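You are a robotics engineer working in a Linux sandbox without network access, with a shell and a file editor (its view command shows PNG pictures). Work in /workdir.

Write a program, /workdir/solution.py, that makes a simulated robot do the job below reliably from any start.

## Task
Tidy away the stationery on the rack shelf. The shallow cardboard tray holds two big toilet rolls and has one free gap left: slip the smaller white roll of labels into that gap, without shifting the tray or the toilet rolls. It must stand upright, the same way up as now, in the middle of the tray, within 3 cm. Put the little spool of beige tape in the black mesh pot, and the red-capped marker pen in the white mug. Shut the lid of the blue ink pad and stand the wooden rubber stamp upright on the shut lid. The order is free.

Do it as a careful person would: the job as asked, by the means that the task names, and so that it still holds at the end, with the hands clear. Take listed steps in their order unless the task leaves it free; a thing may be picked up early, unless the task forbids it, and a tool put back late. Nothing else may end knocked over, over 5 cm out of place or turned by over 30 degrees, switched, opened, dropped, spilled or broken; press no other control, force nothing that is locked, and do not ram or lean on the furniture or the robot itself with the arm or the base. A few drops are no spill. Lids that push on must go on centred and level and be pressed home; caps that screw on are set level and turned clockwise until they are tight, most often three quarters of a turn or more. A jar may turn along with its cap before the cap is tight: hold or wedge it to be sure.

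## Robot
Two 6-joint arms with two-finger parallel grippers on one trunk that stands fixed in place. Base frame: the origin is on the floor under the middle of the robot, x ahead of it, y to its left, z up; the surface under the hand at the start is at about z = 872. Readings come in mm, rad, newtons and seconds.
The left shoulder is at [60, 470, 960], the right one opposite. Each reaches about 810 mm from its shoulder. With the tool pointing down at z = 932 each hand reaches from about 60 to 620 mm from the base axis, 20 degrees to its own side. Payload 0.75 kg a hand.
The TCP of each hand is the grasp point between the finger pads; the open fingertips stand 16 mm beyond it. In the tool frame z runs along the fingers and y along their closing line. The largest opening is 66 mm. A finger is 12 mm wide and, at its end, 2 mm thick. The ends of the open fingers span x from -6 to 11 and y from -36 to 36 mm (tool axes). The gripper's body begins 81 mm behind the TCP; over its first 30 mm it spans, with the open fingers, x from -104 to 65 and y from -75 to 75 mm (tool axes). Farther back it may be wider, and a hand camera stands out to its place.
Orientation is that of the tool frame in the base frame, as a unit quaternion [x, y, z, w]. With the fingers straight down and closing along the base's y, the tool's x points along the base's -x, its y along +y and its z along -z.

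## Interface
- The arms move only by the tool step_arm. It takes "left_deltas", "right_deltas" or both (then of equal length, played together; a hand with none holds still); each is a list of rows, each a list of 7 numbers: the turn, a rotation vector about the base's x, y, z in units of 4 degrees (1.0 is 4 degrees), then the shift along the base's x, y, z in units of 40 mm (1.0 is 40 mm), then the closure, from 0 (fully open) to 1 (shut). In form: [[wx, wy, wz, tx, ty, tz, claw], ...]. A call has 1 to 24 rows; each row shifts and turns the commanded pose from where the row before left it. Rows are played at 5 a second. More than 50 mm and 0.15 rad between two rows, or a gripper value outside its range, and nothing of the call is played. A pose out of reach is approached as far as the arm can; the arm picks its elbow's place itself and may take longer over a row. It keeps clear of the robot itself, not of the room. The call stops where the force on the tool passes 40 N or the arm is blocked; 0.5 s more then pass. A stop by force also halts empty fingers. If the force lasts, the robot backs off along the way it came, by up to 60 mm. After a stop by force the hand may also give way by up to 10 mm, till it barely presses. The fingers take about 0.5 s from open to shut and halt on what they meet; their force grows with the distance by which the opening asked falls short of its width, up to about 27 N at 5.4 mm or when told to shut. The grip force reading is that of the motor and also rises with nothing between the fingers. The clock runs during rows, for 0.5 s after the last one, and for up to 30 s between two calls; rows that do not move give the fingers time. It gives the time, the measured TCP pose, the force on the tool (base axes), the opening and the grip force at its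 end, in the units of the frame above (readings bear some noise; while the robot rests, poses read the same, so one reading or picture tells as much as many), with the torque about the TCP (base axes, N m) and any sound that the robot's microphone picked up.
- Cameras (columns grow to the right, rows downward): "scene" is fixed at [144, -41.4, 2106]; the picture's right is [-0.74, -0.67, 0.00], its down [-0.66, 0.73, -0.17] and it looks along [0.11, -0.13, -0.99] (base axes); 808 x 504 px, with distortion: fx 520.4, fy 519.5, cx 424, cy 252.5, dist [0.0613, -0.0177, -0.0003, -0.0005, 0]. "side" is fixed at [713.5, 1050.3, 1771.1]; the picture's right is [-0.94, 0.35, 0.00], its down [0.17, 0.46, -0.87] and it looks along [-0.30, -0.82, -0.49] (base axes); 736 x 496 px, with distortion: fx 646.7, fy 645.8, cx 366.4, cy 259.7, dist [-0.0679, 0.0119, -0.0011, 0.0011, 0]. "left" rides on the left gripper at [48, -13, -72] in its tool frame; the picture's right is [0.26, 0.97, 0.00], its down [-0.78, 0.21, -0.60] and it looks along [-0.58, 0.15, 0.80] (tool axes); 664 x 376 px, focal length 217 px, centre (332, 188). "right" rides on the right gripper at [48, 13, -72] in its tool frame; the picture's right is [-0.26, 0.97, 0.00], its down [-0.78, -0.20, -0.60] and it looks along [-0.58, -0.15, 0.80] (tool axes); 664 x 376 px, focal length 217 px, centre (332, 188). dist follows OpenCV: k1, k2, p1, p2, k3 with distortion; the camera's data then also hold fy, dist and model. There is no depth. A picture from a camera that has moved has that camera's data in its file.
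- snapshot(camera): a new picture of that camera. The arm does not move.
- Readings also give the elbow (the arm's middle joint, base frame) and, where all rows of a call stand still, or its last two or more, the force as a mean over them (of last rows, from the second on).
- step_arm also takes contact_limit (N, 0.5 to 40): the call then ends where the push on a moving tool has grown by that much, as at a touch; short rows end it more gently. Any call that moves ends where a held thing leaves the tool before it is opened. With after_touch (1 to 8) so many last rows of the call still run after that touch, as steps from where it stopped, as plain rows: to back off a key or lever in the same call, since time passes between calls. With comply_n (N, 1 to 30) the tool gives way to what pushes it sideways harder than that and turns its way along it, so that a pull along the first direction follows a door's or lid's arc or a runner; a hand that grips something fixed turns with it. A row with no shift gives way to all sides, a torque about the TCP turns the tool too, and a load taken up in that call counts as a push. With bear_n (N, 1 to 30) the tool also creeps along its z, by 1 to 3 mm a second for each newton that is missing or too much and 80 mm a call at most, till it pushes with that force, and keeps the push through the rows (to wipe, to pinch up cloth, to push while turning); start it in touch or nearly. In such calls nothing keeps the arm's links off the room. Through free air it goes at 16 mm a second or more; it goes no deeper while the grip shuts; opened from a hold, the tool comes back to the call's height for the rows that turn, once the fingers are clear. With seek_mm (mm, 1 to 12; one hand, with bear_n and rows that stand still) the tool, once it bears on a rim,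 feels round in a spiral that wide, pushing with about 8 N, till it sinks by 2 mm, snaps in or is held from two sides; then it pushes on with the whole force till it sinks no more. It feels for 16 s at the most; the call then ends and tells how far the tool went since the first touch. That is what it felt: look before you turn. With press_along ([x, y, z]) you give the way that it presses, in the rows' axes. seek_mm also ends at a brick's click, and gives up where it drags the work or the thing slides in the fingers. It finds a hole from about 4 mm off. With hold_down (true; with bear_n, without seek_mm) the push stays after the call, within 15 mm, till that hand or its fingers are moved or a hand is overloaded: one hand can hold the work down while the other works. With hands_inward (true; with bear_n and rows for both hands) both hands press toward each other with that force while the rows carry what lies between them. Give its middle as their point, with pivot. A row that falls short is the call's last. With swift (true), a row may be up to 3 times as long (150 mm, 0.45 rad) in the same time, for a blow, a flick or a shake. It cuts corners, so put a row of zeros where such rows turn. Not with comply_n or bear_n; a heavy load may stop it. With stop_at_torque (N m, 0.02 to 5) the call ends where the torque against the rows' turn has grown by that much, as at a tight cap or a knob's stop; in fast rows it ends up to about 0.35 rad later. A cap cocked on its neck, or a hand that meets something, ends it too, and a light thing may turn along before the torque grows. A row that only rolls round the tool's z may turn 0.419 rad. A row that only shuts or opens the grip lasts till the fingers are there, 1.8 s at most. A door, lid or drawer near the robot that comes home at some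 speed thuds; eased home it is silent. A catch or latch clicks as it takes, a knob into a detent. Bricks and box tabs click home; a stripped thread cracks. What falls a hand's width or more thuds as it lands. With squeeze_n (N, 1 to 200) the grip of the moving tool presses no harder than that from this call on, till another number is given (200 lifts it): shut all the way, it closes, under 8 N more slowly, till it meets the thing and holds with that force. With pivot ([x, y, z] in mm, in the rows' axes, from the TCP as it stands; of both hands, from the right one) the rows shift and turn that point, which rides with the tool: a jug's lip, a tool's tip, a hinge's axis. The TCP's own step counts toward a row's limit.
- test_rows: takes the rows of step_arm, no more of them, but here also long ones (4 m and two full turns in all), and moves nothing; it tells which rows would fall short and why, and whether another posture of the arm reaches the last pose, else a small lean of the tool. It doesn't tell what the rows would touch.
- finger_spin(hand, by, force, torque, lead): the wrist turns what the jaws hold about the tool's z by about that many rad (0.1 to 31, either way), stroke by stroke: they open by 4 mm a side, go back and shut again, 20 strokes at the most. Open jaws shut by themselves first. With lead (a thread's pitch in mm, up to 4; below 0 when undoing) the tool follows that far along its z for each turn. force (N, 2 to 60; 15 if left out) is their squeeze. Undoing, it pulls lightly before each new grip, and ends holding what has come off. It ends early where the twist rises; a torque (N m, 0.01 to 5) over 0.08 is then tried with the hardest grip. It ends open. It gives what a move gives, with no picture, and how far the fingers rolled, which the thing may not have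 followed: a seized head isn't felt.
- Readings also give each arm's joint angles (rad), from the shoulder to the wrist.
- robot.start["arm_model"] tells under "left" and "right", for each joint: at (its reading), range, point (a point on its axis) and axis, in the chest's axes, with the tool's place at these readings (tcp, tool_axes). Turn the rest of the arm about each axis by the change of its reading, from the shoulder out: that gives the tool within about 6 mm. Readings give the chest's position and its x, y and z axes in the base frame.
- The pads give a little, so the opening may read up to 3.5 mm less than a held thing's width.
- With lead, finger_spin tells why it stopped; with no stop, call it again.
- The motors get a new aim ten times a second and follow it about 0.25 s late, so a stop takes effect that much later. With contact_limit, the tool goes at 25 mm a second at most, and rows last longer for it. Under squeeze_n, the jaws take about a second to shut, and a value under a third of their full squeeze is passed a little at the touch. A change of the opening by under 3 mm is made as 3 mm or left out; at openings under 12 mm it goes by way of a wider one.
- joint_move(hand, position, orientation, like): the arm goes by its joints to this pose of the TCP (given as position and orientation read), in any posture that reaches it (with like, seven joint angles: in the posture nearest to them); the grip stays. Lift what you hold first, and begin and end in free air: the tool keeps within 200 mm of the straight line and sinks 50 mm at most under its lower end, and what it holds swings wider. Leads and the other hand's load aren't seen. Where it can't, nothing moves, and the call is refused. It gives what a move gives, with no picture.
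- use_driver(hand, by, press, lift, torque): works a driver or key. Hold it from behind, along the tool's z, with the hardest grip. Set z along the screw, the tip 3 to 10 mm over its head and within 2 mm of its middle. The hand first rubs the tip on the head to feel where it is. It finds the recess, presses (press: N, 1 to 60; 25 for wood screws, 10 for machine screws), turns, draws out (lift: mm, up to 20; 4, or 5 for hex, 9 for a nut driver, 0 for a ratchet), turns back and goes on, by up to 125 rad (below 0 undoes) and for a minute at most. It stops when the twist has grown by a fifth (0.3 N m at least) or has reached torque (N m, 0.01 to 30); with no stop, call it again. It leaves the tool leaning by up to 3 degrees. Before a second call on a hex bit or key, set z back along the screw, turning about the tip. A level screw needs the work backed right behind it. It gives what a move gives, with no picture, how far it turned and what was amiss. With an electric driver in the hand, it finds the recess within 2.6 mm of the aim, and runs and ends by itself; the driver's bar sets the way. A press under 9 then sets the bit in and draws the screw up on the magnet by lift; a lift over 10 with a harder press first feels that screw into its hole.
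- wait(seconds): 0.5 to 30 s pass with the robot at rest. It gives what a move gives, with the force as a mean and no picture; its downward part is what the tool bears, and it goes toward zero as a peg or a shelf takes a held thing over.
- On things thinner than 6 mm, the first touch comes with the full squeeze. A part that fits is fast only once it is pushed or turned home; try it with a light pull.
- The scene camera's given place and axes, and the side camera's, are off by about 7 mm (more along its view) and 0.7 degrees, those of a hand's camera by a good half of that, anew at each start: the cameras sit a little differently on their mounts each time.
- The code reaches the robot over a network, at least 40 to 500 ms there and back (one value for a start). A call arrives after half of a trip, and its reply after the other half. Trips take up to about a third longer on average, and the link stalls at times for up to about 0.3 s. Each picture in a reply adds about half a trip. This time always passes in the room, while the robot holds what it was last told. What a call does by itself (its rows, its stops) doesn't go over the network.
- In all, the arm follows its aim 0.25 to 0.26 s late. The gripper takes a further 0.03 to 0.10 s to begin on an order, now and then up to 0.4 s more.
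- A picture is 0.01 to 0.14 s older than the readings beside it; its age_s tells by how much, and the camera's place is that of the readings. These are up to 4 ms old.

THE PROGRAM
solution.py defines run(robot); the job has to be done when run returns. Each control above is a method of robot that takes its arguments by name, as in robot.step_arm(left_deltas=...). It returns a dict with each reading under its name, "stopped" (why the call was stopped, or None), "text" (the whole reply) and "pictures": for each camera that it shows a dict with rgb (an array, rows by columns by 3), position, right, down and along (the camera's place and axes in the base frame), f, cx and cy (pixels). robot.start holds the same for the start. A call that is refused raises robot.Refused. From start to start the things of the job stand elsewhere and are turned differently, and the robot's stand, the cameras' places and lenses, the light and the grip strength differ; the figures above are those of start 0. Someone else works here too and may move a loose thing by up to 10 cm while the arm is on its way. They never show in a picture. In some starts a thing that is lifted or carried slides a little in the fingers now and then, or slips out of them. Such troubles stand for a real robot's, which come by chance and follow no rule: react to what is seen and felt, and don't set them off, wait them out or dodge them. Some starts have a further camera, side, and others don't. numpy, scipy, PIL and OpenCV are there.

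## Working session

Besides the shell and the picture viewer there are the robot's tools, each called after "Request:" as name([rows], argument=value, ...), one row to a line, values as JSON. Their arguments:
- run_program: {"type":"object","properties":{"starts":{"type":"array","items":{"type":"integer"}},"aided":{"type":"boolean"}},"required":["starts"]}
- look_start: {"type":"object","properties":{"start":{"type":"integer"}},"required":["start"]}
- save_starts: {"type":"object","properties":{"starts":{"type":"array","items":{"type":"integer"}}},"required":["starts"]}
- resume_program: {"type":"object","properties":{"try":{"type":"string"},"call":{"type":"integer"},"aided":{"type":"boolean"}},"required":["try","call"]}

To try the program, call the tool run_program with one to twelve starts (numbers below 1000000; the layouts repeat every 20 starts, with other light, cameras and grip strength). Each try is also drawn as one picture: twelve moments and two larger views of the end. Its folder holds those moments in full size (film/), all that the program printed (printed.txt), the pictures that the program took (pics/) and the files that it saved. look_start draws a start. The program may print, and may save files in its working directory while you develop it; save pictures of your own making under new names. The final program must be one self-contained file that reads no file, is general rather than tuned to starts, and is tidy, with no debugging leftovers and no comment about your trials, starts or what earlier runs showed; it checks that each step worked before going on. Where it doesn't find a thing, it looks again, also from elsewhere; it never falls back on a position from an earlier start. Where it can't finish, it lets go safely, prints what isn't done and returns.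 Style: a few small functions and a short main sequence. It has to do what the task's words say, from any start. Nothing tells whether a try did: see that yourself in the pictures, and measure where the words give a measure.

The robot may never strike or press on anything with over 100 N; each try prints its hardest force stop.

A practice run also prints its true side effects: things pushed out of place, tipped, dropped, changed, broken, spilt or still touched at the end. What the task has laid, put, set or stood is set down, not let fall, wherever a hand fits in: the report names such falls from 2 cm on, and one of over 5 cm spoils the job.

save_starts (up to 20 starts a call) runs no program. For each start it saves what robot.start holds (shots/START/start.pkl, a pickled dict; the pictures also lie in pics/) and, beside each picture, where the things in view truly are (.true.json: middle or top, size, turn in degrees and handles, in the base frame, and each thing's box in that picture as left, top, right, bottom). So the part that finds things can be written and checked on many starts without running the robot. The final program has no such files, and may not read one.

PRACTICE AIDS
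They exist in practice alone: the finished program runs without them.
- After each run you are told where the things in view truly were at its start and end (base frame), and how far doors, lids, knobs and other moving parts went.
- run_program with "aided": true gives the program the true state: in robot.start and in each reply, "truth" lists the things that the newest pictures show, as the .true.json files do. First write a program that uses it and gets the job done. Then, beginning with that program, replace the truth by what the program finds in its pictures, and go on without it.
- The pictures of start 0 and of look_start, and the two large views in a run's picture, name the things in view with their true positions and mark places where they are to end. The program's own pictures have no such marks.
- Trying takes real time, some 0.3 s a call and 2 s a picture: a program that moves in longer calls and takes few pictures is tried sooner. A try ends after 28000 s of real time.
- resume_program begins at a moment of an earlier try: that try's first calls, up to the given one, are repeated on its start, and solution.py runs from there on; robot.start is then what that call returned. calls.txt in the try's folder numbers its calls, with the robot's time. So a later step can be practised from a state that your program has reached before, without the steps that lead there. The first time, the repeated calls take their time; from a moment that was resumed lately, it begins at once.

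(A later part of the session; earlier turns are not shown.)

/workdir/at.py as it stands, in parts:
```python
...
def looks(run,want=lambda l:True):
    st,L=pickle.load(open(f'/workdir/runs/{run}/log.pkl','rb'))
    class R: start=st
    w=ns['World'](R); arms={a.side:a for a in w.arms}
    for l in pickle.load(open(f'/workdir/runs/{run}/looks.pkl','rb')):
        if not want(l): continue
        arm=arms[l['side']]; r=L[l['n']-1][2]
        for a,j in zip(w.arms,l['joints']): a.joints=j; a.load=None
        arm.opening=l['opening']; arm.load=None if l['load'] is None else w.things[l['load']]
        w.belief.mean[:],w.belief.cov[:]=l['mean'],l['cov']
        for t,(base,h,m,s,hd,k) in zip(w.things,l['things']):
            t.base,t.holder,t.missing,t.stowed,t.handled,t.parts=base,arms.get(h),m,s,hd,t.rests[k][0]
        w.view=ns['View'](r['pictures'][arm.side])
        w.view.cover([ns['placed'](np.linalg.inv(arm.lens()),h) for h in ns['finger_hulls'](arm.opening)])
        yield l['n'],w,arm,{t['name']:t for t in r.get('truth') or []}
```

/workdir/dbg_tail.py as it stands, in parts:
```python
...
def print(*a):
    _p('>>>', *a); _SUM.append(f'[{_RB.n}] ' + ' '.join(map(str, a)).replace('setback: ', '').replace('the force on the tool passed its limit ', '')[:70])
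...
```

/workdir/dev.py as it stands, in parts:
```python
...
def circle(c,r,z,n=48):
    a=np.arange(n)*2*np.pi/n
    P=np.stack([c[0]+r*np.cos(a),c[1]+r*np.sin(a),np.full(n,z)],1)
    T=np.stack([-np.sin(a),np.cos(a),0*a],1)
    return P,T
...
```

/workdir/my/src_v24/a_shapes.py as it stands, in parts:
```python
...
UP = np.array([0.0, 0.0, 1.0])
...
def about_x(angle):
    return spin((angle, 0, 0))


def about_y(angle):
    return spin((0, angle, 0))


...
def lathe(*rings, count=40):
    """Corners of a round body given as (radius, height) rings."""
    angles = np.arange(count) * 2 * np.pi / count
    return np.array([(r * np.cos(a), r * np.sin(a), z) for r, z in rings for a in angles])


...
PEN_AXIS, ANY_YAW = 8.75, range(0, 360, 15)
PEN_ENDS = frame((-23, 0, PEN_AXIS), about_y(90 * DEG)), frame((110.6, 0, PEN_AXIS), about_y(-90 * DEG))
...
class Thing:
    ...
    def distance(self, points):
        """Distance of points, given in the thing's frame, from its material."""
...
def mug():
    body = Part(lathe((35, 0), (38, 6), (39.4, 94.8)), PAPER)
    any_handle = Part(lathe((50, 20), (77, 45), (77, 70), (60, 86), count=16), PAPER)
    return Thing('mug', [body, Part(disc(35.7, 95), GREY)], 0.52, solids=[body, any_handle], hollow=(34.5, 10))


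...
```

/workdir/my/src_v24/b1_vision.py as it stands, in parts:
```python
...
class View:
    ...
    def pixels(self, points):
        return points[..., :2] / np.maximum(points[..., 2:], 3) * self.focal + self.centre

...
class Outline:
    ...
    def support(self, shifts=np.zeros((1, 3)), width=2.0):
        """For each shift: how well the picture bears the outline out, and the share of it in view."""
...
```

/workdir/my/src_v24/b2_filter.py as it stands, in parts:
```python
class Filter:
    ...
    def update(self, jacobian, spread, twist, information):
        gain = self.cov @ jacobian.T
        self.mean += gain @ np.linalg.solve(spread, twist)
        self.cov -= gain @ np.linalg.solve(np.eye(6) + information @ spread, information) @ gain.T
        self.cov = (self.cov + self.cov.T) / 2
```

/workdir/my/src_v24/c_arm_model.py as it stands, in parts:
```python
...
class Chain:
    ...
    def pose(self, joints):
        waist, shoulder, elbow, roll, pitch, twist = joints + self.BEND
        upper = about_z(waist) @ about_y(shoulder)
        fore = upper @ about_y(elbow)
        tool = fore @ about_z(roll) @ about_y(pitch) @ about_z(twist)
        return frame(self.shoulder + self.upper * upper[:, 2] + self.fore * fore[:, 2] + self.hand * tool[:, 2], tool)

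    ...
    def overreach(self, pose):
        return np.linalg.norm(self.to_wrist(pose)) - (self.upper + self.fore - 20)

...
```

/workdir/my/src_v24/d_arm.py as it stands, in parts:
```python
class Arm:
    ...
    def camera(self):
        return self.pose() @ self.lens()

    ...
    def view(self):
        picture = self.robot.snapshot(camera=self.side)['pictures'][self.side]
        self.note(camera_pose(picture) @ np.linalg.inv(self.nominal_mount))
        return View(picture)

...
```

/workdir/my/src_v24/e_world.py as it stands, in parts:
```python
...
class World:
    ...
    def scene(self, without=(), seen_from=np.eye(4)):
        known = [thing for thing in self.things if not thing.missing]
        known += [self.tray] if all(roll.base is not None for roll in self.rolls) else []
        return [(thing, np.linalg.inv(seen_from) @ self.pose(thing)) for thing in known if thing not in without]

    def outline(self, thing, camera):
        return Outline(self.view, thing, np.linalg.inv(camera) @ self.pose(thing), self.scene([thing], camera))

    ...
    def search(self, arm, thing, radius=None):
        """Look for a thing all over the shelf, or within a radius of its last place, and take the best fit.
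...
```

```bash
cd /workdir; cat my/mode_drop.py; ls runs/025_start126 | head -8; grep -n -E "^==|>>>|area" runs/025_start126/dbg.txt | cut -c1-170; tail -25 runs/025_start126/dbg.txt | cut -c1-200
```

```text
def mode(rb):
    """lets go once of each thing at a random moment of its carry"""
    import zlib
    rng = np.random.default_rng(zlib.crc32(rb.start['pictures']['right']['rgb'].tobytes()))
    budget = {}; play = Arm.play
    def dropping(s, rows, **k):
        if s.load and s.closure == 1:
            left = budget.setdefault(s.load.name, int(rng.uniform(4, 62)))
            if 0 < left <= len(rows):
                budget[s.load.name] = -1; name = s.load.name
                play(s, rows[:left], **k); print('DROP', name[:5], s.pose()[:3,3].round())
                rb.step_arm(**{s.side + '_deltas': 3 * [[0]*6 + [1 - (s.opening + 9) / 66]]})
                rb.step_arm(**{s.side + '_deltas': 3 * [[.0,0,0,0,0,.25] + [1 - (s.opening + 9) / 66]]})
                return play(s, 2 * [[0]*6 + [1]])
            budget[s.load.name] -= len(rows)
        play(s, rows, **k)
    Arm.play = dropping
    _run(rb)
calls.txt
dbg.txt
film
film.png
log.pkl
looks.pkl
ov_002.jpg
ov_004.jpg
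10:== label roll: right tool z [  -0.    0. -100.] q [ 25.  -8. 125.   0.  63. 117.] (4s)
29:>>> DROP label [ 400. -324. 1038.]
30:>>> setback: the label roll has slipped out of the fingers
31:>>> setback: the label roll has to be taken again
44:== label roll: right tool z [  -1.   -1. -100.] q [ 21.  17.  91.  -0.  72. 108.] (6s)
88:== tape spool: right tool z [-50.  -0. -87.] q [  41.   17.  100.   19.   87. -143.] (68s)
101:>>> DROP tape  [ 282. -196. 1050.]
103:>>> setback: the tape spool has slipped out of the fingers
104:>>> setback: the tape spool has to be taken again
109:      area 0
112:      area 0
123:== tape spool: right tool z [ 27.  10. -96.] q [  30.   -9.  130.   -3.   42. -137.] (49s)
156:      area 1643
185:== stamp: right tool z [  9.  19. -98.] q [60. 20. 87.  0. 60. -2.] (15s)
224:== marker pen: right tool z [ 29. -11. -95.] q [ -3.  -4. 131.  -9.  36.  91.] (19s)
237:>>> DROP marke [ 478. -519. 1061.]
238:>>> setback: the marker pen has slipped out of the fingers
239:>>> setback: the marker pen has to be taken again
252:      area 1647
263:>>> all done
>>> setback: the marker pen has to be taken again
   [245] grip 12.0 -> 12.0
   [246] grip 66.0 -> 65.7
[248] r3 [ 510. -594. 1037.] w66 11s: mug .46/.9
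        T mark [ 503. -558.  976.] tilt 36/6 err [ -8.   -4.1 106.2] | mug [ 503. -576.  919.] tilt 0/0 err [-5.2  1.5  0.4]
[250] r3 [ 453. -397. 1081.] w66 1s: toil .79/1.0 labe .62/.6 mug .36/.4
        T mark [ 503. -558.  976.] tilt 36/6 err [ -8.   -4.1 106.2] | mug [ 503. -576.  919.] tilt 0/0 err [-4.9  0.9  0.4]
[252] r3 [ 445. -222. 1075.] w66 1s: toil .69/.4 toil .74/1.0 labe .68/.6 mesh .78/.5
        T mark [ 503. -558.  976.] tilt 36/6 err [ -8.   -4.1 106.2] | mug [ 503. -576.  919.] tilt 0/0 err [-4.9  0.8  0.4]
[254] r3 [ 470. -318. 1084.] w66 1s: toil .78/.8 toil .82/.5 labe .77/1.0 mesh .63/.3
        T mark [ 503. -558.  976.] tilt 36/6 err [ -8.   -4.1 106.2] | mug [ 503. -576.  919.] tilt 0/0 err [-4.9  0.9  0.4]
[256] r3 [ 520.  -67. 1040.] w66 22s: mesh .66/1.0
        T mark [ 503. -558.  976.] tilt 36/6 err [ -8.   -4.1 106.2] | mug [ 503. -576.  919.] tilt 0/0 err [-4.9  1.   0.4]
      area 1647
[259] l3 [ 347.   25. 1037.] w65 1s: ink  .82/1.0@0 mesh .47/1.0 stam .89/1.0
        T mark [ 503. -558.  976.] tilt 36/6 err [ -8.   -4.1 106.2] | mug [ 503. -576.  919.] tilt 0/0 err [-4.9  1.   0.4]
[260] l3 [ 348.   24. 1037.] w65 2s: ink  .81/1.0@0 mesh .48/1.0 stam .89/1.0
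        T mark [ 503. -558.  976.] tilt 36/6 err [ -8.   -4.1 106.2] | mug [ 503. -576.  919.] tilt 0/0 err [-4.9  1.   0.4]
[262] l3 [ 349.   23. 1039.] w65 1s: ink  .80/1.0@0 mesh .48/1.0 stam .89/1.0
        T mark [ 503. -558.  976.] tilt 36/6 err [ -8.   -4.1 106.2] | mug [ 503. -576.  919.] tilt 0/0 err [-4.9  0.9  0.4]
[264] l3 [ 347.   29. 1063.] w65 1s: ink  .84/1.0@0 mesh .50/1.0 stam .90/1.0
        T mark [ 503. -558.  976.] tilt 36/6 err [ -8.   -4.1 106.2] | mug [ 503. -576.  919.] tilt 0/0 err [-4.9  0.9  0.4]
[267] r3 [ 516. -580. 1034.] w66 15s: mug .46/1.0
        T mark [ 503. -558.  976.] tilt 36/6 err [ -8.   -4.1 106.2] | mug [ 503. -576.  919.] tilt 0/0 err [-5.2  0.9  0.4]
>>> all done
```

```bash
cd /workdir && python - <<'E'
import cv2,numpy as np
ims=[cv2.imread(f'runs/025_start126/ov_{n}.jpg') for n in (248,267)]
cv2.imwrite('my/a.jpg',np.vstack(ims))
E
grep -n -E "^==|>>>|area" runs/025_start131/dbg.txt | cut -c1-150 | tail -30
```

```text
276:>>> DROP tape  [ 545.    2. 1048.]
279:>>> setback: the tape spool has slipped out of the fingers
280:>>> setback: the tape spool has to be taken again
285:      area 0
288:      area 0
319:>>> setback: not found: tape spool
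350:== stamp: left tool z [ 31. -50. -81.] q [-66.  39.  63.   5.  43. -13.] (5s)
366:>>> DROP stamp [ 560.  206. 1058.]
367:>>> setback: the stamp has slipped out of the fingers
368:>>> setback: the stamp has to be taken again
381:== stamp: left tool z [ 19.  -8. -98.] q [-27.  19.  88.   0.  60.  -8.] (2s)
419:== marker pen: right tool z [-13.  -5. -99.] q [ -5.  13. 107.  -6.  68. 159.] (3s)
435:>>> DROP marke [ 669. -462. 1075.]
437:>>> setback: the marker pen has slipped out of the fingers
438:>>> setback: the marker pen has to be taken again
475:>>> setback: not found: marker pen
548:>>> setback: no clear view of the label roll
625:>>> setback: no safe way to take the label roll
702:>>> setback: no safe way to take the label roll
711:>>> setback: no safe way to take the label roll
756:>>> setback: no safe way to take the label roll
799:      area 0
802:      area 0
833:>>> setback: not found: tape spool
844:>>> setback: no safe way to take the marker pen
847:>>> setback: no safe way to take the marker pen
850:>>> setback: no safe way to take the marker pen
853:>>> setback: no safe way to take the marker pen
856:>>> setback: no safe way to take the marker pen
857:>>> not done: the label roll is not in the gap; the tape is not in the pot; the pen is not in the mug
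```

View /workdir/my/a.jpg

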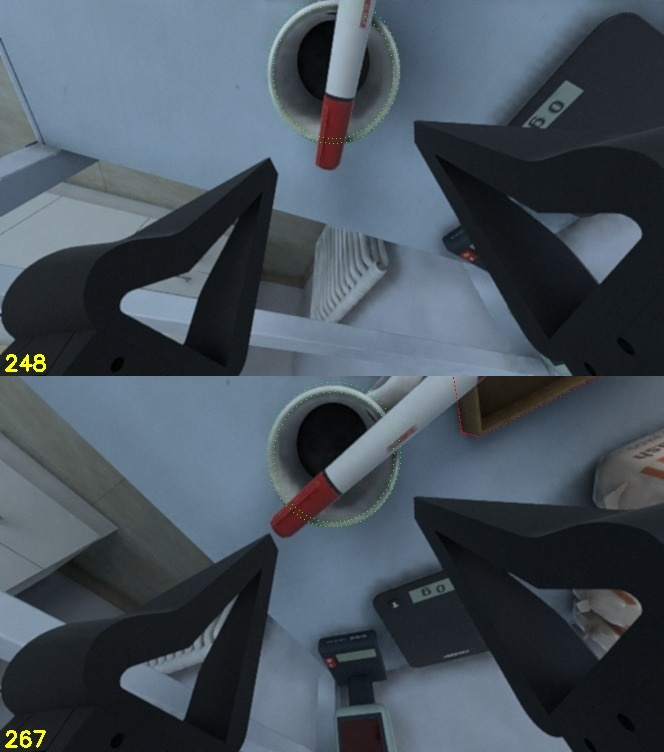

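```bash
cd /workdir && export OMP_NUM_THREADS=1; for s in 134 136; do echo "--- $s"; grep -n -E "^==|>>>|plan" runs/025_start$s/dbg.txt | cut -c1-130 | tail -42 | awk 'NR<=30'; done
```

```text
--- 134
217:>>> setback: stopped in row 3 (left hand): the force on the tool passed its limit at 44 N (the readings are from after the sto
225:      plan 3.0 [-0.0]
226:== stamp: left tool z [ 53.  -3. -84.] q [-52. -10. 144.  48.  31. 132.] (8s)
234:>>> setback: stopped in row 3 (left hand): the force on the tool passed its limit at 50 N (the readings are from after the sto
242:      plan 12.1 [-1.4, 0.23, 0.04, 0.19, -0.04, 8.16]
243:      plan 5.4 [-1.57, 0.0, 0.0, 0.01, -0.07, 2.13]
244:== marker pen: right tool z [-14.  -2. -99.] q [ -5.  16. 102.  -4.  69. 167.] (17s)
258:>>> setback: the marker pen has slipped out of the fingers
259:>>> setback: the marker pen has to be taken again
270:      plan 13.5 [1.97, 0.23, 0.1, -0.08, 0.17, 9.61]
271:      plan 5.4 [1.56, -0.0, -0.0, 0.03, 0.11, 2.24]
272:== marker pen: right tool z [ 14.   1. -99.] q [-10.  -2. 128.   1.  47. -16.] (23s)
285:>>> DROP marke [ 557. -505. 1041.]
287:>>> setback: the marker pen has slipped out of the fingers
288:>>> setback: the marker pen has to be taken again
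299:      plan 12.3 [0.7, -0.13, 0.19, 0.08, -0.06, 7.74]
300:== marker pen: right tool z [ -5. -24. -97.] q [  5.  53.  39. -15.  92. 156.] (15s)
314:>>> setback: the marker pen has slipped out of the fingers
315:>>> setback: the marker pen has to be taken again
326:>>> setback: no safe way to take the marker pen
329:>>> setback: no safe way to take the marker pen
349:      plan 3.0 [-0.0]
350:== stamp: left tool z [ 53.  -2. -85.] q [-52. -10. 144.  47.  31. 133.] (5s)
358:>>> setback: stopped in row 3 (left hand): the force on the tool passed its limit at 48 N (the readings are from after the sto
366:      plan 2.9 [3.13]
367:== stamp: left tool z [ 17. -50. -85.] q [ -21.  -10.  143.  -45.   33. -134.] (5s)
375:>>> setback: stopped in row 4 (left hand): the force on the tool passed its limit at 51 N (the readings are from after the sto
383:      plan 2.9 [3.13]
384:== stamp: left tool z [ 17. -50. -85.] q [ -21.  -10.  143.  -45.   33. -135.] (3s)
392:>>> setback: stopped in row 3 (left hand): the force on the tool passed its limit at 41 N (the readings are from after the sto
--- 136
12:      plan 34.3 [0.43]
13:== label roll: right tool z [  -0.    0. -100.] q [ 42. -10. 128.  -1.  60. 123.] (2s)
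28:      plan 33.6 [-1.39]
29:>>> DROP label [ 410. -262. 1067.]
31:>>> setback: the label roll has slipped out of the fingers
32:>>> setback: the label roll has to be taken again
43:      plan 29.1 [-1.39]
44:      plan 32.3 [-0.91]
45:== label roll: right tool z [  -1.    0. -100.] q [ 31.  18.  90.  -1.  70. 126.] (6s)
60:      plan 34.3 [-1.39]
84:      plan 47.2 [-0.31, 0.16, -0.17, 0.65, 0.84, 39.58]
85:      plan 38.2 [-0.27, 0.07, -0.07, 3.74, 4.88, 33.74]
86:      plan 36.8 [2.33, -0.06, -0.07, 5.85, -4.84, 38.03]
87:      plan 30.9 [1.86, -0.09, 0.09, 0.08, 0.15, 37.48]
88:      plan 42.5 [0.37, 0.01, 0.0, 3.67, -3.65, 39.81]
89:== tape spool: right tool z [ 32. -56. -77.] q [ 71.  23.  95. -30.  88. 139.] (61s)
104:      plan 29.7 [1.83, -0.09, 0.08, 0.42, 0.05, 37.09]
117:>>> DROP tape  [523. -25. 968.]
118:>>> setback: the tape spool has slipped out of the fingers
119:>>> setback: the tape spool has to be taken again
127:      plan 248.8 [0.8, 0.7, -0.34]
128:      plan 26.4 [-0.89, 0.19, -0.71]
151:      plan 2.2 [-3.14]
152:== stamp: left tool z [   0.    0. -100.] q [-63.  29.  73.   2.  79. 140.] (7s)
165:>>> DROP stamp [ 304.   27. 1058.]
167:>>> setback: the stamp has slipped out of the fingers
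168:>>> setback: the stamp has to be taken again
181:      plan 6.8 [-2.55]
182:== stamp: right tool z [ 13. -14. -98.] q [ 53.  10. 112. -14.  58.  17.] (14s)
197:      plan 6.9 [-2.56]
```

```bash
cd /workdir && export OMP_NUM_THREADS=1; sed -n 205,220p runs/025_start134/dbg.txt | cut -c1-210; grep -E "^\[(2[0-9][0-9]|3[0-9][0-9])\]" runs/025_start134/dbg.txt | sed -n 1,3p; python - <<'E'
import cv2,numpy as np,re,glob
L=open('runs/025_start134/dbg.txt').read().split('\n')
ns=[int(re.match(r'\[(\d+)\]',l)[1]) for l in L[195:232] if re.match(r'\[(\d+)\]',l)]
print(ns)
ims=[cv2.imread(f'runs/025_start134/ov_{n:03d}.jpg') for n in ns[-6:]]
while len(ims)%2: ims.append(ims[0]*0)
cv2.imwrite('my/a.jpg',np.vstack([np.hstack(ims[i:i+2]) for i in range(0,len(ims),2)]))
E
```

```text
        T stam [329. 274. 888.] tilt 89/87 err [-2.4  3.  -0.2] | ink  [357.  97. 879.] tilt 0/0 err [-2.9  2.1 -0.1]
[220] l3 [ 377.  254. 1090.] w66 1s: ink  .79/.5@0 mesh .67/.3 stam .75/1.0
        T stam [329. 274. 888.] tilt 89/86 err [-1.8  3.1 -0.3] | ink  [357.  97. 879.] tilt 0/0 err [-3.   2.1 -0. ]
      plan 2.9 [3.13]
== stamp: left tool z [ 18. -50. -85.] q [ -21.  -10.  144.  -47.   32. -134.] (11s)
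[224] l3 [304. 296. 951.] w66 1s: ink  .81/.6@0 stam .85/1.0
        T stam [329. 274. 888.] tilt 89/86 err [-3.   2.5  0.1] | ink  [357.  97. 879.] tilt 0/0 err [-2.9  1.3 -0.1]
   [225] grip 56 -> 55.8
[227] l3 [304. 294. 914.] w56 1s: ink  .84/.4@0 stam .81/.9
        T stam [329. 274. 888.] tilt 89/86 err [-2.9  2.7  0.2] | ink  [357.  97. 879.] tilt 0/0 err [-2.9  1.3 -0.1]
   [229] settle x2 err [ 0.2 -0.5 -1.2] F[12. -7. -5.]
   [232] t=500.1 stopped in row 3 (left hand): the force on the tool passed its limit at 44 N (the readings are from after the stop); the commanded pose is now the measured one
>>> setback: stopped in row 3 (left hand): the force on the tool passed its limit at 44 N (the readings are from after the stop); the commanded pose is now the measured one
   [235] grip 66.0 -> 66.0
[238] l3 [ 334.  102. 1040.] w66 3s: ink  .83/1.0@0 stam .63/1.0
        T stam [329. 274. 888.] tilt 89/87 err [-3.   2.6  0.3] | ink  [357.  97. 879.] tilt 0/0 err [-2.   4.4 -0.2]
[202] l3 [302. 295. 947.] w66 1s: stam .83/1.0
[205] l3 [307. 295. 915.] w56 1s: stam .80/1.0
[216] l3 [ 355.  120. 1042.] w66 1s: toil .58/.7 toil .53/.8 ink  .86/1.0@0 mark .79/.6
[205, 216, 218, 220, 224, 227, 238, 240, 242, 247, 250]
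```

View /workdir/my/a.jpg

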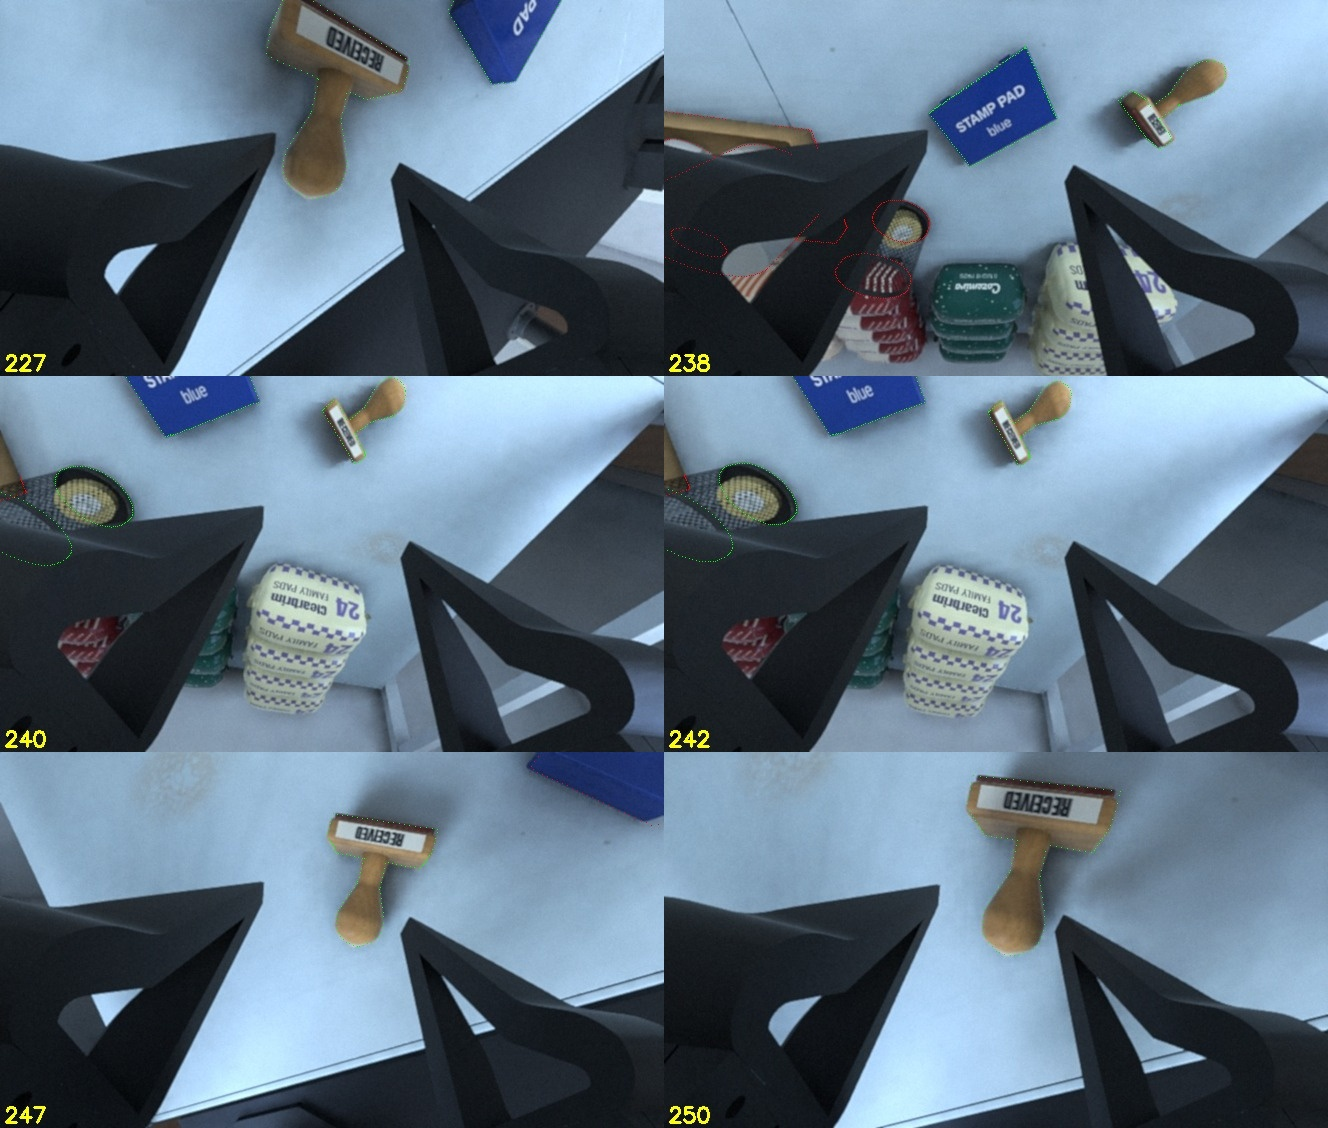

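```bash
cd /workdir && export OMP_NUM_THREADS=1; cat > far.py <<'E'
import sys,re,time
from at import *
def at_setbacks(run,text):
    n=None;N=[]
    for l in open(f'runs/{run}/dbg.txt'):
        m=re.match(r'\[(\d+)\]',l)
        if m: n=int(m[1])
        if text in l: N.append(n)
    return N
class Stop(Exception): pass
def plan(w,fn):
    E=ns['Errand']; out={}
    def run(s):
        out['e']=s; raise Stop
    old=E.run; E.run=run
    try: ns[fn](w)
    except Stop: pass
    E.run=old
    return out['e']
def picks(e):
    w=e.world; P=[]
    for arm in w.arms:
        if max(w.distance(arm,e.thing),w.distance(arm,e.target))<ns['REACH']:
            risk=ns['risk_meter'](w,arm,e.opening,[e.thing])
            for f in e.grasps:
                for g,x in f: P.append((x+risk(ns['way_in'](arm,w.pose(e.thing)@g,ns['PICK_HEIGHTS'])),arm,g))
    return sorted(P,key=lambda p:p[0])
if __name__=='__main__':
  for run,text,fn in (('025_start134','== stamp: left tool z [ 18','stand_stamp_on_lid'),('025_start134','no safe way to take the mark','put_pen_in_mug'),('025_start136','no safe way to take the mark','put_pen_in_mug'),('025_start131','no safe way to take the mark','put_pen_in_mug')):
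    N=at_setbacks(run,text)[:1]
    for n,w,arm,T in looks(run,lambda l:l['n'] in N):
        e=plan(w,fn); P=picks(e); p=w.pose(e.thing)
        print(run,n,'thing',p[:3,3].round(),'x',p[:3,0],'target',w.pose(e.target)[:3,3].round(), T.get('marker pen',{}).get('centre'))
        for c,a,g in P[:3]:
            t=p@g; print('   ',round(c),a.side,t[:3,3].round(),t[:3,2],'over',round(a.chain.overreach(t)),'lowest tip',round(ns['placed'](t,np.vstack(ns['finger_hulls'](e.opening)))[:,2].min()-872,1))
E
python far.py
```

```text
025_start134 220 thing [359. 254. 885.] x [-0.59 -0.81 -0.  ] target [354.  99. 872.] [393.0, -521.0, 881.0]
    25 left [305. 293. 889.] [ 0.18 -0.5  -0.85] over -343 lowest tip -5.9
    25 left [305. 293. 889.] [ 0.54 -0.03 -0.84] over -344 lowest tip -5.9
    26 left [305. 293. 889.] [ 0.45 -0.14 -0.88] over -346 lowest tip -1.7
025_start134 346 thing [ 584. -508.  875.] x [ 0.84  0.54 -0.02] target [ 570. -577.  872.] [621.0, -486.0, 881.0]
    538 right [ 643. -467.  894.] [-0.01 -0.28 -0.96] over 15 lowest tip 1.2
    714 right [ 642. -465.  895.] [ 0.06 -0.39 -0.92] over 2 lowest tip 0.1
    734 right [ 599. -498.  894.] [ 0.15 -0.01 -0.99] over -60 lowest tip 3.6
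025_start136 343 thing [ 664. -498.  872.] x [-0.63 -0.78  0.  ] target [ 587. -511.  873.] [646.0, -526.0, 880.0]
    721 right [ 615. -555.  893.] [ 0.32  0.18 -0.93] over -65 lowest tip 0.4
    731 right [ 615. -552.  893.] [ 0.3  -0.06 -0.95] over -71 lowest tip -0.6
    743 right [ 605. -570.  892.] [ 0.22  0.27 -0.94] over -47 lowest tip 1.5
025_start131 919 thing [ 700. -522.  893.] x [-0.72  0.66 -0.18] target [ 634. -525.  874.] [665.0, -500.0, 891.0]
    772 right [ 638. -474.  899.] [ 0.63 -0.05 -0.78] over -123 lowest tip 3.1
    785 right [ 628. -464.  896.] [ 0.5   0.1  -0.86] over -106 lowest tip -0.3
    787 right [ 629. -463.  895.] [ 0.42 -0.   -0.91] over -87 lowest tip 0.5
```

```bash
cd /workdir && export OMP_NUM_THREADS=1; python - <<'E'
import glob,re
for f in sorted(glob.glob('runs/0[12][0-9]_*/dbg.txt')):
    L=open(f).read().split('\n'); 
    for i,l in enumerate(L):
        if ('slipped out' in l or 'has slid' in l) and not any('DROP' in x for x in L[max(0,i-3):i]):
            j=max(k for k in range(i) if L[k].startswith('=='))
            g=[x for x in L[j:i] if 'grip 0' in x]
            nl=sum(1 for x in L[j:i] if x.startswith('[')); 
            g0=int(re.search(r'\[(\d+)\]',g[0])[1]) if g else -1
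            last=[int(m[1]) for x in L[j:i] for m in [re.search(r'\[(\d+)\]',x)] if m][-1]
            print(f[5:-8],l[17:40],'calls after grip',last-g0,'|',[x for x in L[j:i] if x.startswith('[')][-1][:36], g[0][-6:] if g else '')
E
```

```text
010_start2 label roll has slipped  calls after grip 3 | [33] r3 [ 281. -340.  940.] w24 1s:  > 24.1
010_start5 stamp has slid in the f calls after grip 18 | [162] r3 [368.  76. 965.] w28 1s: st > 27.8
010_start5 stamp has slid in the f calls after grip 45 | [189] r3 [ 369.   75. 1066.] w28 1s: > 27.8
010_start5 stamp has slid in the f calls after grip 33 | [250] r3 [369.  74. 990.] w28 1s: st > 27.6
010_start5 stamp has slid in the f calls after grip 47 | [264] r3 [369.  76. 963.] w28 1s: st > 27.6
010_start5 stamp has slid in the f calls after grip 18 | [311] r3 [370.  75. 963.] w28 1s: st > 27.8
010_start5 stamp has slid in the f calls after grip 51 | [344] r3 [370.  76. 965.] w28 1s: st > 27.8
010_start5 stamp has slid in the f calls after grip 12 | [384] r3 [367.  74. 995.] w28 1s: st > 27.8
010_start5 stamp has slid in the f calls after grip 32 | [404] r3 [371.  75. 963.] w28 1s: st > 27.8
010_start5 stamp has slid in the f calls after grip 47 | [419] r3 [369.  74. 964.] w28 1s: st > 27.8
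010_start5 stamp has slid in the f calls after grip 16 | [510] r3 [370.  75. 965.] w28 1s: st > 27.6
010_start5 stamp has slid in the f calls after grip 32 | [526] r3 [371.  75. 965.] w28 1s: st > 27.6
010_start5 stamp has slid in the f calls after grip 57 | [551] r3 [369.  74. 963.] w28 1s: st > 27.6
010_start5 stamp has slid in the f calls after grip 26 | [606] r3 [369.  74. 994.] w28 1s: st > 27.8
010_start5 stamp has slid in the f calls after grip 44 | [624] r3 [371.  76. 962.] w28 1s: st > 27.8
010_start5 stamp has slid in the f calls after grip 60 | [640] r3 [371.  75. 961.] w28 1s: st > 27.8
010_start5 stamp has slid in the f calls after grip 26 | [696] r3 [370.  73. 963.] w28 1s: st > 27.8
010_start5 stamp has slid in the f calls after grip 38 | [774] r3 [371.  76. 963.] w28 1s: st > 27.6
010_start5 stamp has slid in the f calls after grip 51 | [787] r3 [369.  75. 964.] w28 1s: st > 27.6
010_start5 stamp has slid in the f calls after grip 65 | [801] r3 [371.  76. 964.] w28 1s: st > 27.6
010_start8 tape spool has slipped  calls after grip 16 | [126] r3 [ 467.   37. 1078.] w6 1s:  -> 5.7
010_start8 tape spool has slid in  calls after grip 16 | [174] r3 [ 532.  -30. 1006.] w6 1s:  -> 5.9
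015_start8 marker pen has slipped  calls after grip 3 | [169] r3 [ 267. -494.  903.] w17 1s: > 15.5
020_start14 tape spool has slipped  calls after grip 6 | [70] r3 [ 501.   38. 1041.] w6 1s: t -> 5.5
020_start14 marker pen has slipped  calls after grip 3 | [159] r3 [ 343. -526.  903.] w19 1s: > 19.0
024_start100 marker pen has slipped  calls after grip 3 | [172] r3 [ 312. -437.  905.] w19 1s: > 18.9
025_start134 marker pen has slipped  calls after grip 3 | [279] r3 [ 438. -513.  902.] w16 1s: > 15.8
025_start134 marker pen has slipped  calls after grip 3 | [333] r3 [ 624. -469.  903.] w16 2s: > 15.5
```

```bash
cd /workdir && export OMP_NUM_THREADS=1; cat > far2.py <<'E'
from far import *
Part,box,placed,frame,about_z,DEG=[ns[k] for k in 'Part box placed frame about_z DEG'.split()]
for run,text,fn in (('025_start134','no safe way to take the mark','put_pen_in_mug'),('025_start136','no safe way to take the mark','put_pen_in_mug'),('025_start131','no safe way to take the mark','put_pen_in_mug')):
    N=at_setbacks(run,text)[:1]
    for n,w,arm,T in looks(run,lambda l:l['n'] in N):
        print(run,n,T['mug'])
        yaw=T['mug']['yaw']*DEG-ns['heading_of'](w.pose(w.mug))
        w.mug.solids=[w.mug.solids[0],Part(placed(frame(axes=about_z(yaw)),box((36,77),(-9,9),(20,86))),ns['PAPER'])]
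        e=plan(w,fn); P=picks(e); p=w.pose(e.thing)
        for c,a,g in P[:2]:
            t=p@g; print('   ',round(c),a.side,t[:3,3].round(),t[:3,2],'over',round(a.chain.overreach(t)))
        print('cp runs/%s/ov_%03d.jpg'%(run,n))
E
python far2.py; python - <<'E'
import cv2,numpy as np
ims=[cv2.imread(f'/workdir/runs/025_start{s}/ov_{n:03d}.jpg') for s,n in ((134,346),(136,343),(131,919))]
ims.append(ims[0]*0)
cv2.imwrite('/workdir/my/a.jpg',np.vstack([np.hstack(ims[i:i+2]) for i in range(0,len(ims),2)]))
E
```

```text
025_start134 346 {'name': 'mug', 'centre': [559.0, -592.0, 919.0], 'size': [116.0, 78.0, 95.0], 'yaw': -133.0, 'tilt': 0, 'foot_top_z': [872.0, 967.0], 'handles': [[522.0, -631.0, 927.0]]}
    57 right [ 596. -495.  896.] [ 0.3  -0.23 -0.93] over -94
    59 right [ 597. -496.  895.] [ 0.22 -0.12 -0.97] over -77
cp runs/025_start134/ov_346.jpg
025_start136 343 {'name': 'mug', 'centre': [583.0, -497.0, 919.0], 'size': [116.0, 78.0, 95.0], 'yaw': 142.0, 'tilt': 0, 'foot_top_z': [872.0, 967.0], 'handles': [[541.0, -464.0, 927.0]]}
    9 right [ 602. -574.  892.] [ 0.42  0.52 -0.74] over -76
    16 right [ 600. -573.  893.] [ 0.5   0.45 -0.74] over -98
cp runs/025_start136/ov_343.jpg
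025_start131 919 {'name': 'mug', 'centre': [630.0, -514.0, 919.0], 'size': [116.0, 78.0, 95.0], 'yaw': 95.0, 'tilt': 0, 'foot_top_z': [872.0, 967.0], 'handles': [[625.0, -461.0, 927.0]]}
    245 right [ 680. -513.  909.] [ 0.3   0.28 -0.91] over -2
    246 right [ 679. -514.  909.] [ 0.37  0.38 -0.85] over -16
cp runs/025_start131/ov_919.jpg
```

View /workdir/my/a.jpg

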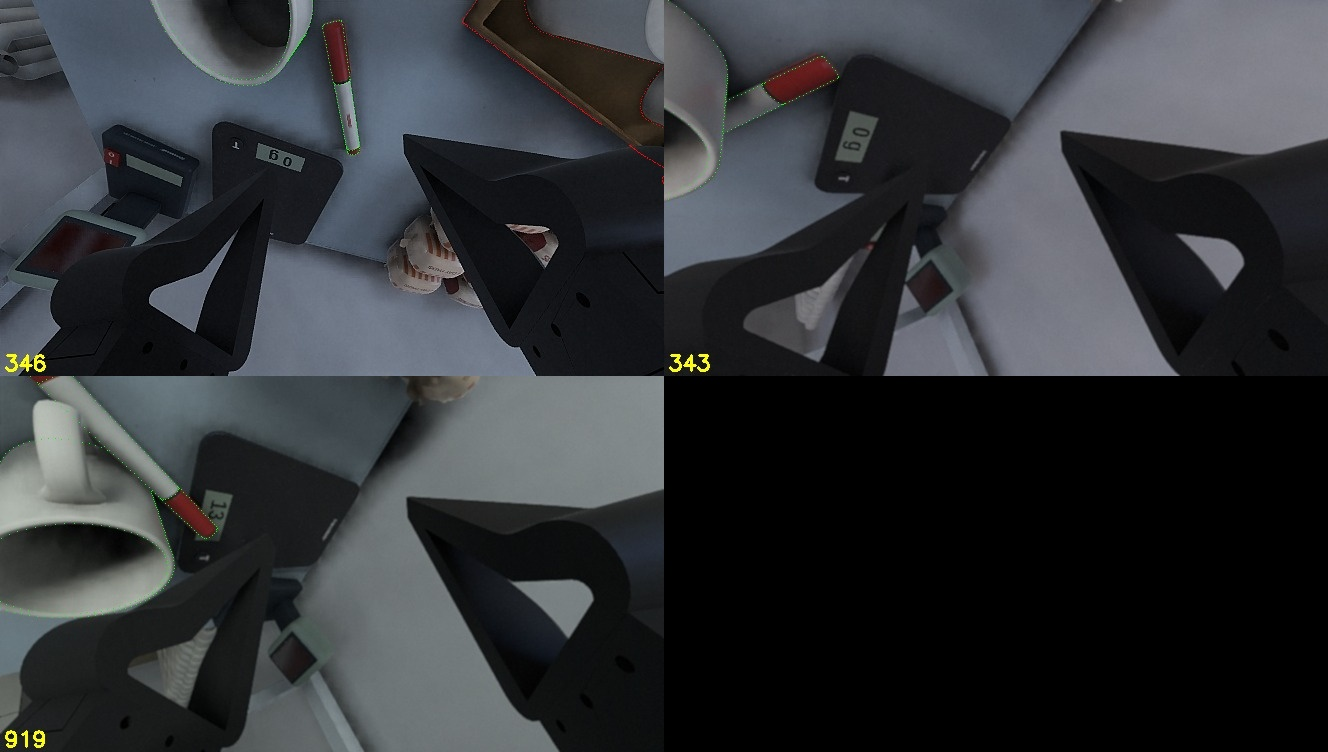

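```bash
cd /workdir && export OMP_NUM_THREADS=1; cat > hd.py <<'E'
from at import *
import glob,sys
Part,box,placed,frame,about_z,DEG,Thing,Outline,PAPER=[ns[k] for k in 'Part box placed frame about_z DEG Thing Outline PAPER'.split()]
def limb(*pts): return Part(np.vstack([box([x],(-7,7),[z]) for x,z in pts]),PAPER)
models={'hull':[limb((39,25),(62,27),(76,45),(76,68),(62,84),(39,86))],
        'arc':[limb((39,78),(39,86),(62,84),(58,77)),limb((62,84),(58,77),(76,68),(68,64)),limb((76,68),(68,64),(76,45),(68,47)),limb((76,45),(68,47),(60,27),(56,33))]}
R={k:[] for k in models}
for run in sorted(glob.glob('runs/02[345]_*'))[::2]:
    run=run[5:]
    for n,w,arm,T in looks(run):
        if 'mug' not in T or w.mug.missing or arm.load: continue
        cam=arm.camera(); cup=np.linalg.inv(cam)@w.pose(w.mug)
        s,sh=w.outline(w.mug,cam).support()
        if sh[0]<0.75 or np.linalg.norm(cup[:3,3])>300: continue
        others=w.scene((),cam); true=T['mug']['yaw']-np.degrees(ns['heading_of'](w.pose(w.mug)))
        yaws=np.arange(0,360,6)
        for k,parts in models.items():
            th=Thing('h',parts)
            S=np.hstack([Outline(w.view,th,cup@frame(axes=about_z(y*DEG)),others).support() for y in yaws])
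            d=abs((yaws-true+180)%360-180); sc=S[0]*(S[1]>0.3)
            R[k].append((sc[d<12].max(),sc[d>25].max(),S[1][d.argmin()]))
for k,r in R.items():
    r=np.array(r); print(k,len(r),'true pct',np.percentile(r[:,0],[5,25,50,75]),'false pct',np.percentile(r[:,1],[50,75,95,100]))
    for t in (.25,.3,.35,.4): print('  ',t,'ok',((r[:,0]>t)&(r[:,0]>r[:,1])).sum(),'wrong',((r[:,1]>t)&(r[:,1]>=r[:,0])).sum())
E
time python hd.py
```

```text
hull 52 true pct [-0.    0.1   0.24  0.34] false pct [0.07 0.11 0.23 0.34]
   0.25 ok 24 wrong 2
   0.3 ok 19 wrong 1
   0.35 ok 12 wrong 0
   0.4 ok 5 wrong 0
arc 52 true pct [-0.    0.1   0.22  0.32] false pct [0.06 0.09 0.24 0.34]
   0.25 ok 20 wrong 2
   0.3 ok 17 wrong 1
   0.35 ok 7 wrong 0
   0.4 ok 5 wrong 0
real	0m32.470s
user	0m26.156s
sys	0m1.887s
```

```bash
cd /workdir && export OMP_NUM_THREADS=1; cat > hd2.py <<'E'
from at import *
import glob,sys,cv2,pickle
Part,box,placed,frame,about_z,DEG,Thing,Outline,PAPER=[ns[k] for k in 'Part box placed frame about_z DEG Thing Outline PAPER'.split()]
def limb(*pts): return Part(np.vstack([box([x],(-7,7),[z]) for x,z in pts]),PAPER)
th=Thing('h',[limb((39,25),(62,27),(76,45),(76,68),(62,84),(39,86))]); ims=[]
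for run in sorted(glob.glob('runs/02[345]_*'))[::1]:
    run=run[5:]; L=pickle.load(open(f'runs/{run}/log.pkl','rb'))[1]
    for n,w,arm,T in looks(run):
        if 'mug' not in T or w.mug.missing or arm.load: continue
        cam=arm.camera(); cup=np.linalg.inv(cam)@w.pose(w.mug)
        s,sh=w.outline(w.mug,cam).support()
        if sh[0]<0.85 or np.linalg.norm(cup[:3,3])>270: continue
        true=T['mug']['yaw']*DEG-ns['heading_of'](w.pose(w.mug))
        o=Outline(w.view,th,cup@frame(axes=about_z(true)),w.scene((),cam))
        im=np.ascontiguousarray(L[n-1][2]['pictures'][arm.side]['rgb'][:,:,::-1]); im=cv2.copyMakeBorder(im,150,150,150,150,0)
        for u in w.view.pixels(o.points)+150: cv2.circle(im,tuple(np.round(u).astype(int)),0,(0,0,255),-1)
        c=(w.view.pixels(placed(cup,[(0,0,70)]))[0]+150).astype(int)
        crop=im[c[1]-130:c[1]+130,c[0]-130:c[0]+130].copy(); cv2.putText(crop,'%.2f/%.1f'%tuple(o.support()[:,0] if len(o.points)==0 else np.ravel(o.support())),(2,255),0,.5,(0,255,255))
        ims.append(crop); break
ims=ims[:15]
cv2.imwrite('my/a.jpg',np.vstack([np.hstack(ims[i:i+5]) for i in range(0,15,5)]))
E
python hd2.py
```

```text
(no output)
```

View /workdir/my/a.jpg

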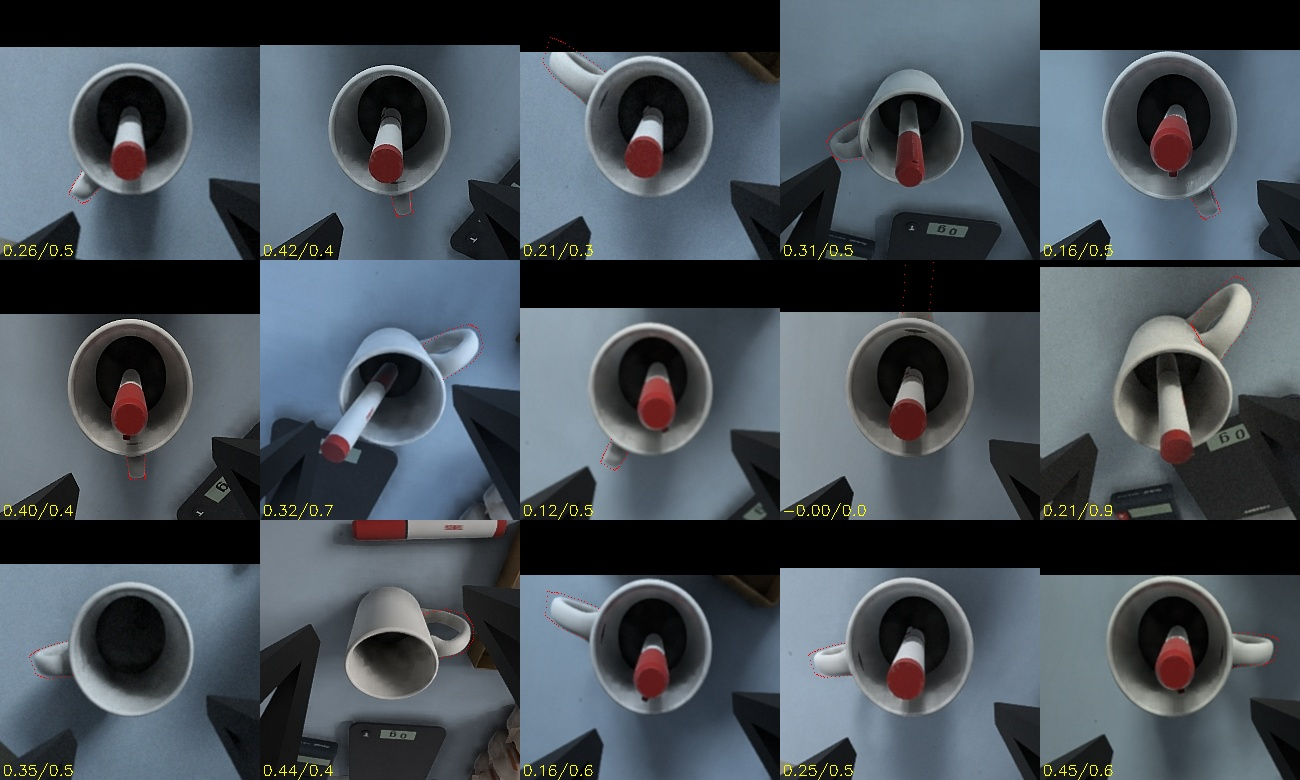

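```bash
cd /workdir && export OMP_NUM_THREADS=1; python - <<'E'
import re
s=open('hd.py').read()
s=re.sub(r"models=\{.*?\}\n", '''lathe,about_x=ns['lathe'],ns['about_x']
def hdl(r,w,col,cx=46,cz=55): return [Part(placed(frame((cx,0,cz),about_x(np.pi/2)),lathe((r-3.5,-w),(r,-w/2),(r,w/2),(r-3.5,w),count=20)),col)]
models={f'{r}/{w}/{c[0]}/{cz}':hdl(r,w,c,76-r,cz) for r,w,c,cz in [(29,7,(130,131,129),55),(29,7,(115,117,115),55),(29,7,(145,147,145),55),(29,6,(130,131,129),55),(29,7,(130,131,129),52),(26,7,(130,131,129),55)]}
''', s, flags=re.S)
s=s.replace("for t in (.25,.3,.35,.4)","for t in (.3,.4)")
open('hd.py','w').write(s)
E
time python hd.py
```

```text
29/7/130/55 52 true pct [0.   0.2  0.47 0.61] false pct [0.07 0.14 0.18 0.35]
   0.3 ok 35 wrong 0
   0.4 ok 31 wrong 0
29/7/115/55 52 true pct [0.   0.19 0.39 0.56] false pct [0.05 0.14 0.2  0.33]
   0.3 ok 34 wrong 0
   0.4 ok 25 wrong 0
29/7/145/55 52 true pct [0.   0.21 0.4  0.62] false pct [0.08 0.13 0.19 0.29]
   0.3 ok 33 wrong 0
   0.4 ok 26 wrong 0
29/6/130/55 52 true pct [0.   0.26 0.38 0.48] false pct [0.06 0.12 0.19 0.31]
   0.3 ok 33 wrong 0
   0.4 ok 23 wrong 0
29/7/130/52 52 true pct [0.   0.18 0.35 0.49] false pct [0.06 0.13 0.19 0.26]
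   0.3 ok 33 wrong 0
   0.4 ok 20 wrong 0
26/7/130/55 52 true pct [0.   0.19 0.39 0.51] false pct [0.06 0.14 0.19 0.35]
   0.3 ok 34 wrong 0
   0.4 ok 24 wrong 0
real	0m49.647s
user	0m38.452s
sys	0m1.378s
```

```bash
cd /workdir && export OMP_NUM_THREADS=1; cat > pm3.py <<'E'
import sys,re,time,glob
from at import *
from itertools import product
globals().update({k:ns[k] for k in 'Part box placed frame about_z about_y DEG Thing Outline UP ANY_YAW PEN_ENDS shifted'.split()})
def best(w,cup,poses,shifts,least):
    support,share=np.hstack([Outline(w.view,w.pen,cup@p,[(w.mug,cup)]).support(shifts@cup[:3,:3].T) for p in poses])
    return (support*(share>least)).max()
for run in sorted(glob.glob('runs/02[345]_*')):
    run=run[5:]; last=None
    for n,w,arm,T in looks(run):
        if 'mug' not in T or w.mug.missing or arm.load or not w.pen.missing or not w.pen.handled: continue
        cam=arm.camera(); cup=np.linalg.inv(cam)@w.pose(w.mug)
        if w.outline(w.mug,cam).support()[1][0]<0.75 or np.linalg.norm(cup[:3,3])>290: continue
        p=T.get('marker pen',{'centre':[0,0,0],'tilt':-1})
        t0=time.time()
        a=best(w,cup,[frame(10*UP,about_z(yaw*DEG)@about_y(lean*DEG))@np.linalg.inv(end) for yaw,lean,end in product(ANY_YAW,(3,12,21),PEN_ENDS)],box(*3*[range(-9,10,3)]),.12)
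        b=best(w,cup,[frame(95*UP,about_z(yaw*DEG))@frame((-44,0,0)) for yaw in range(0,360,8)],box(*2*[range(-36,37,3)],[0]),.4)
        print(f"{run[-3:]}:{p['centre'][2]:.0f} {a:.2f} {b:.2f}",end=' | ')
E
time python pm3.py
```

```text
100:946 0.60 0.21 | 100:946 0.58 0.18 | 101:946 0.54 0.21 | 101:946 0.60 0.18 | 102:946 0.60 0.23 | 102:946 0.62 0.18 | 103:946 0.70 0.25 | 103:946 0.73 0.27 | 104:946 0.63 0.18 | 104:946 0.60 0.18 | 115:946 0.62 0.19 | 115:946 0.65 0.21 | 116:946 0.62 0.30 | 116:946 0.56 0.29 | 117:946 0.60 0.16 | 117:946 0.59 0.17 | 118:946 0.58 0.19 | 118:946 0.59 0.18 | 119:946 0.64 0.32 | 119:946 0.60 0.24 | 100:881 0.27 0.18 | 100:881 0.21 0.19 | 100:946 0.53 0.19 | 100:946 0.65 0.21 | 105:946 0.72 0.19 | 105:946 0.67 0.19 | 106:946 0.67 0.24 | 106:946 0.70 0.20 | 107:946 0.61 0.24 | 107:946 0.62 0.22 | 108:946 0.59 0.22 | 108:946 0.59 0.18 | 109:946 0.63 0.19 | 109:946 0.62 0.25 | 110:946 0.63 0.25 | 110:946 0.64 0.23 | 111:946 0.54 0.28 | 111:946 0.56 0.24 | 112:945 0.54 0.23 | 112:945 0.58 0.26 | 113:946 0.60 0.22 | 113:946 0.61 0.18 | 114:946 0.69 0.26 | 114:946 0.67 0.28 | 121:946 0.50 0.18 | 121:946 0.70 0.23 | 123:945 0.67 0.34 | 123:945 0.63 0.32 | 126:976 0.66 0.54 | 126:976 0.47 0.48 | 129:881 0.20 0.16 | 129:881 0.18 0.16 | 129:946 0.60 0.22 | 129:946 0.53 0.19 | 131:891 0.19 0.26 | 131:891 0.20 0.23 | 134:881 0.17 0.16 | 134:881 0.17 0.15 | 134:881 0.16 0.15 | 134:881 0.15 0.15 | 134:881 0.15 0.15 | 134:881 0.21 0.15 | 136:880 0.24 0.15 | 136:880 0.22 0.16 | 136:880 0.25 0.25 | 136:880 0.21 0.22 | t17:901 0.15 0.18 | t17:901 0.18 0.17 | t17:946 0.51 0.22 | t17:946 0.60 0.26 | 
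real	2m21.019s
user	1m47.754s
sys	0m2.841s
```

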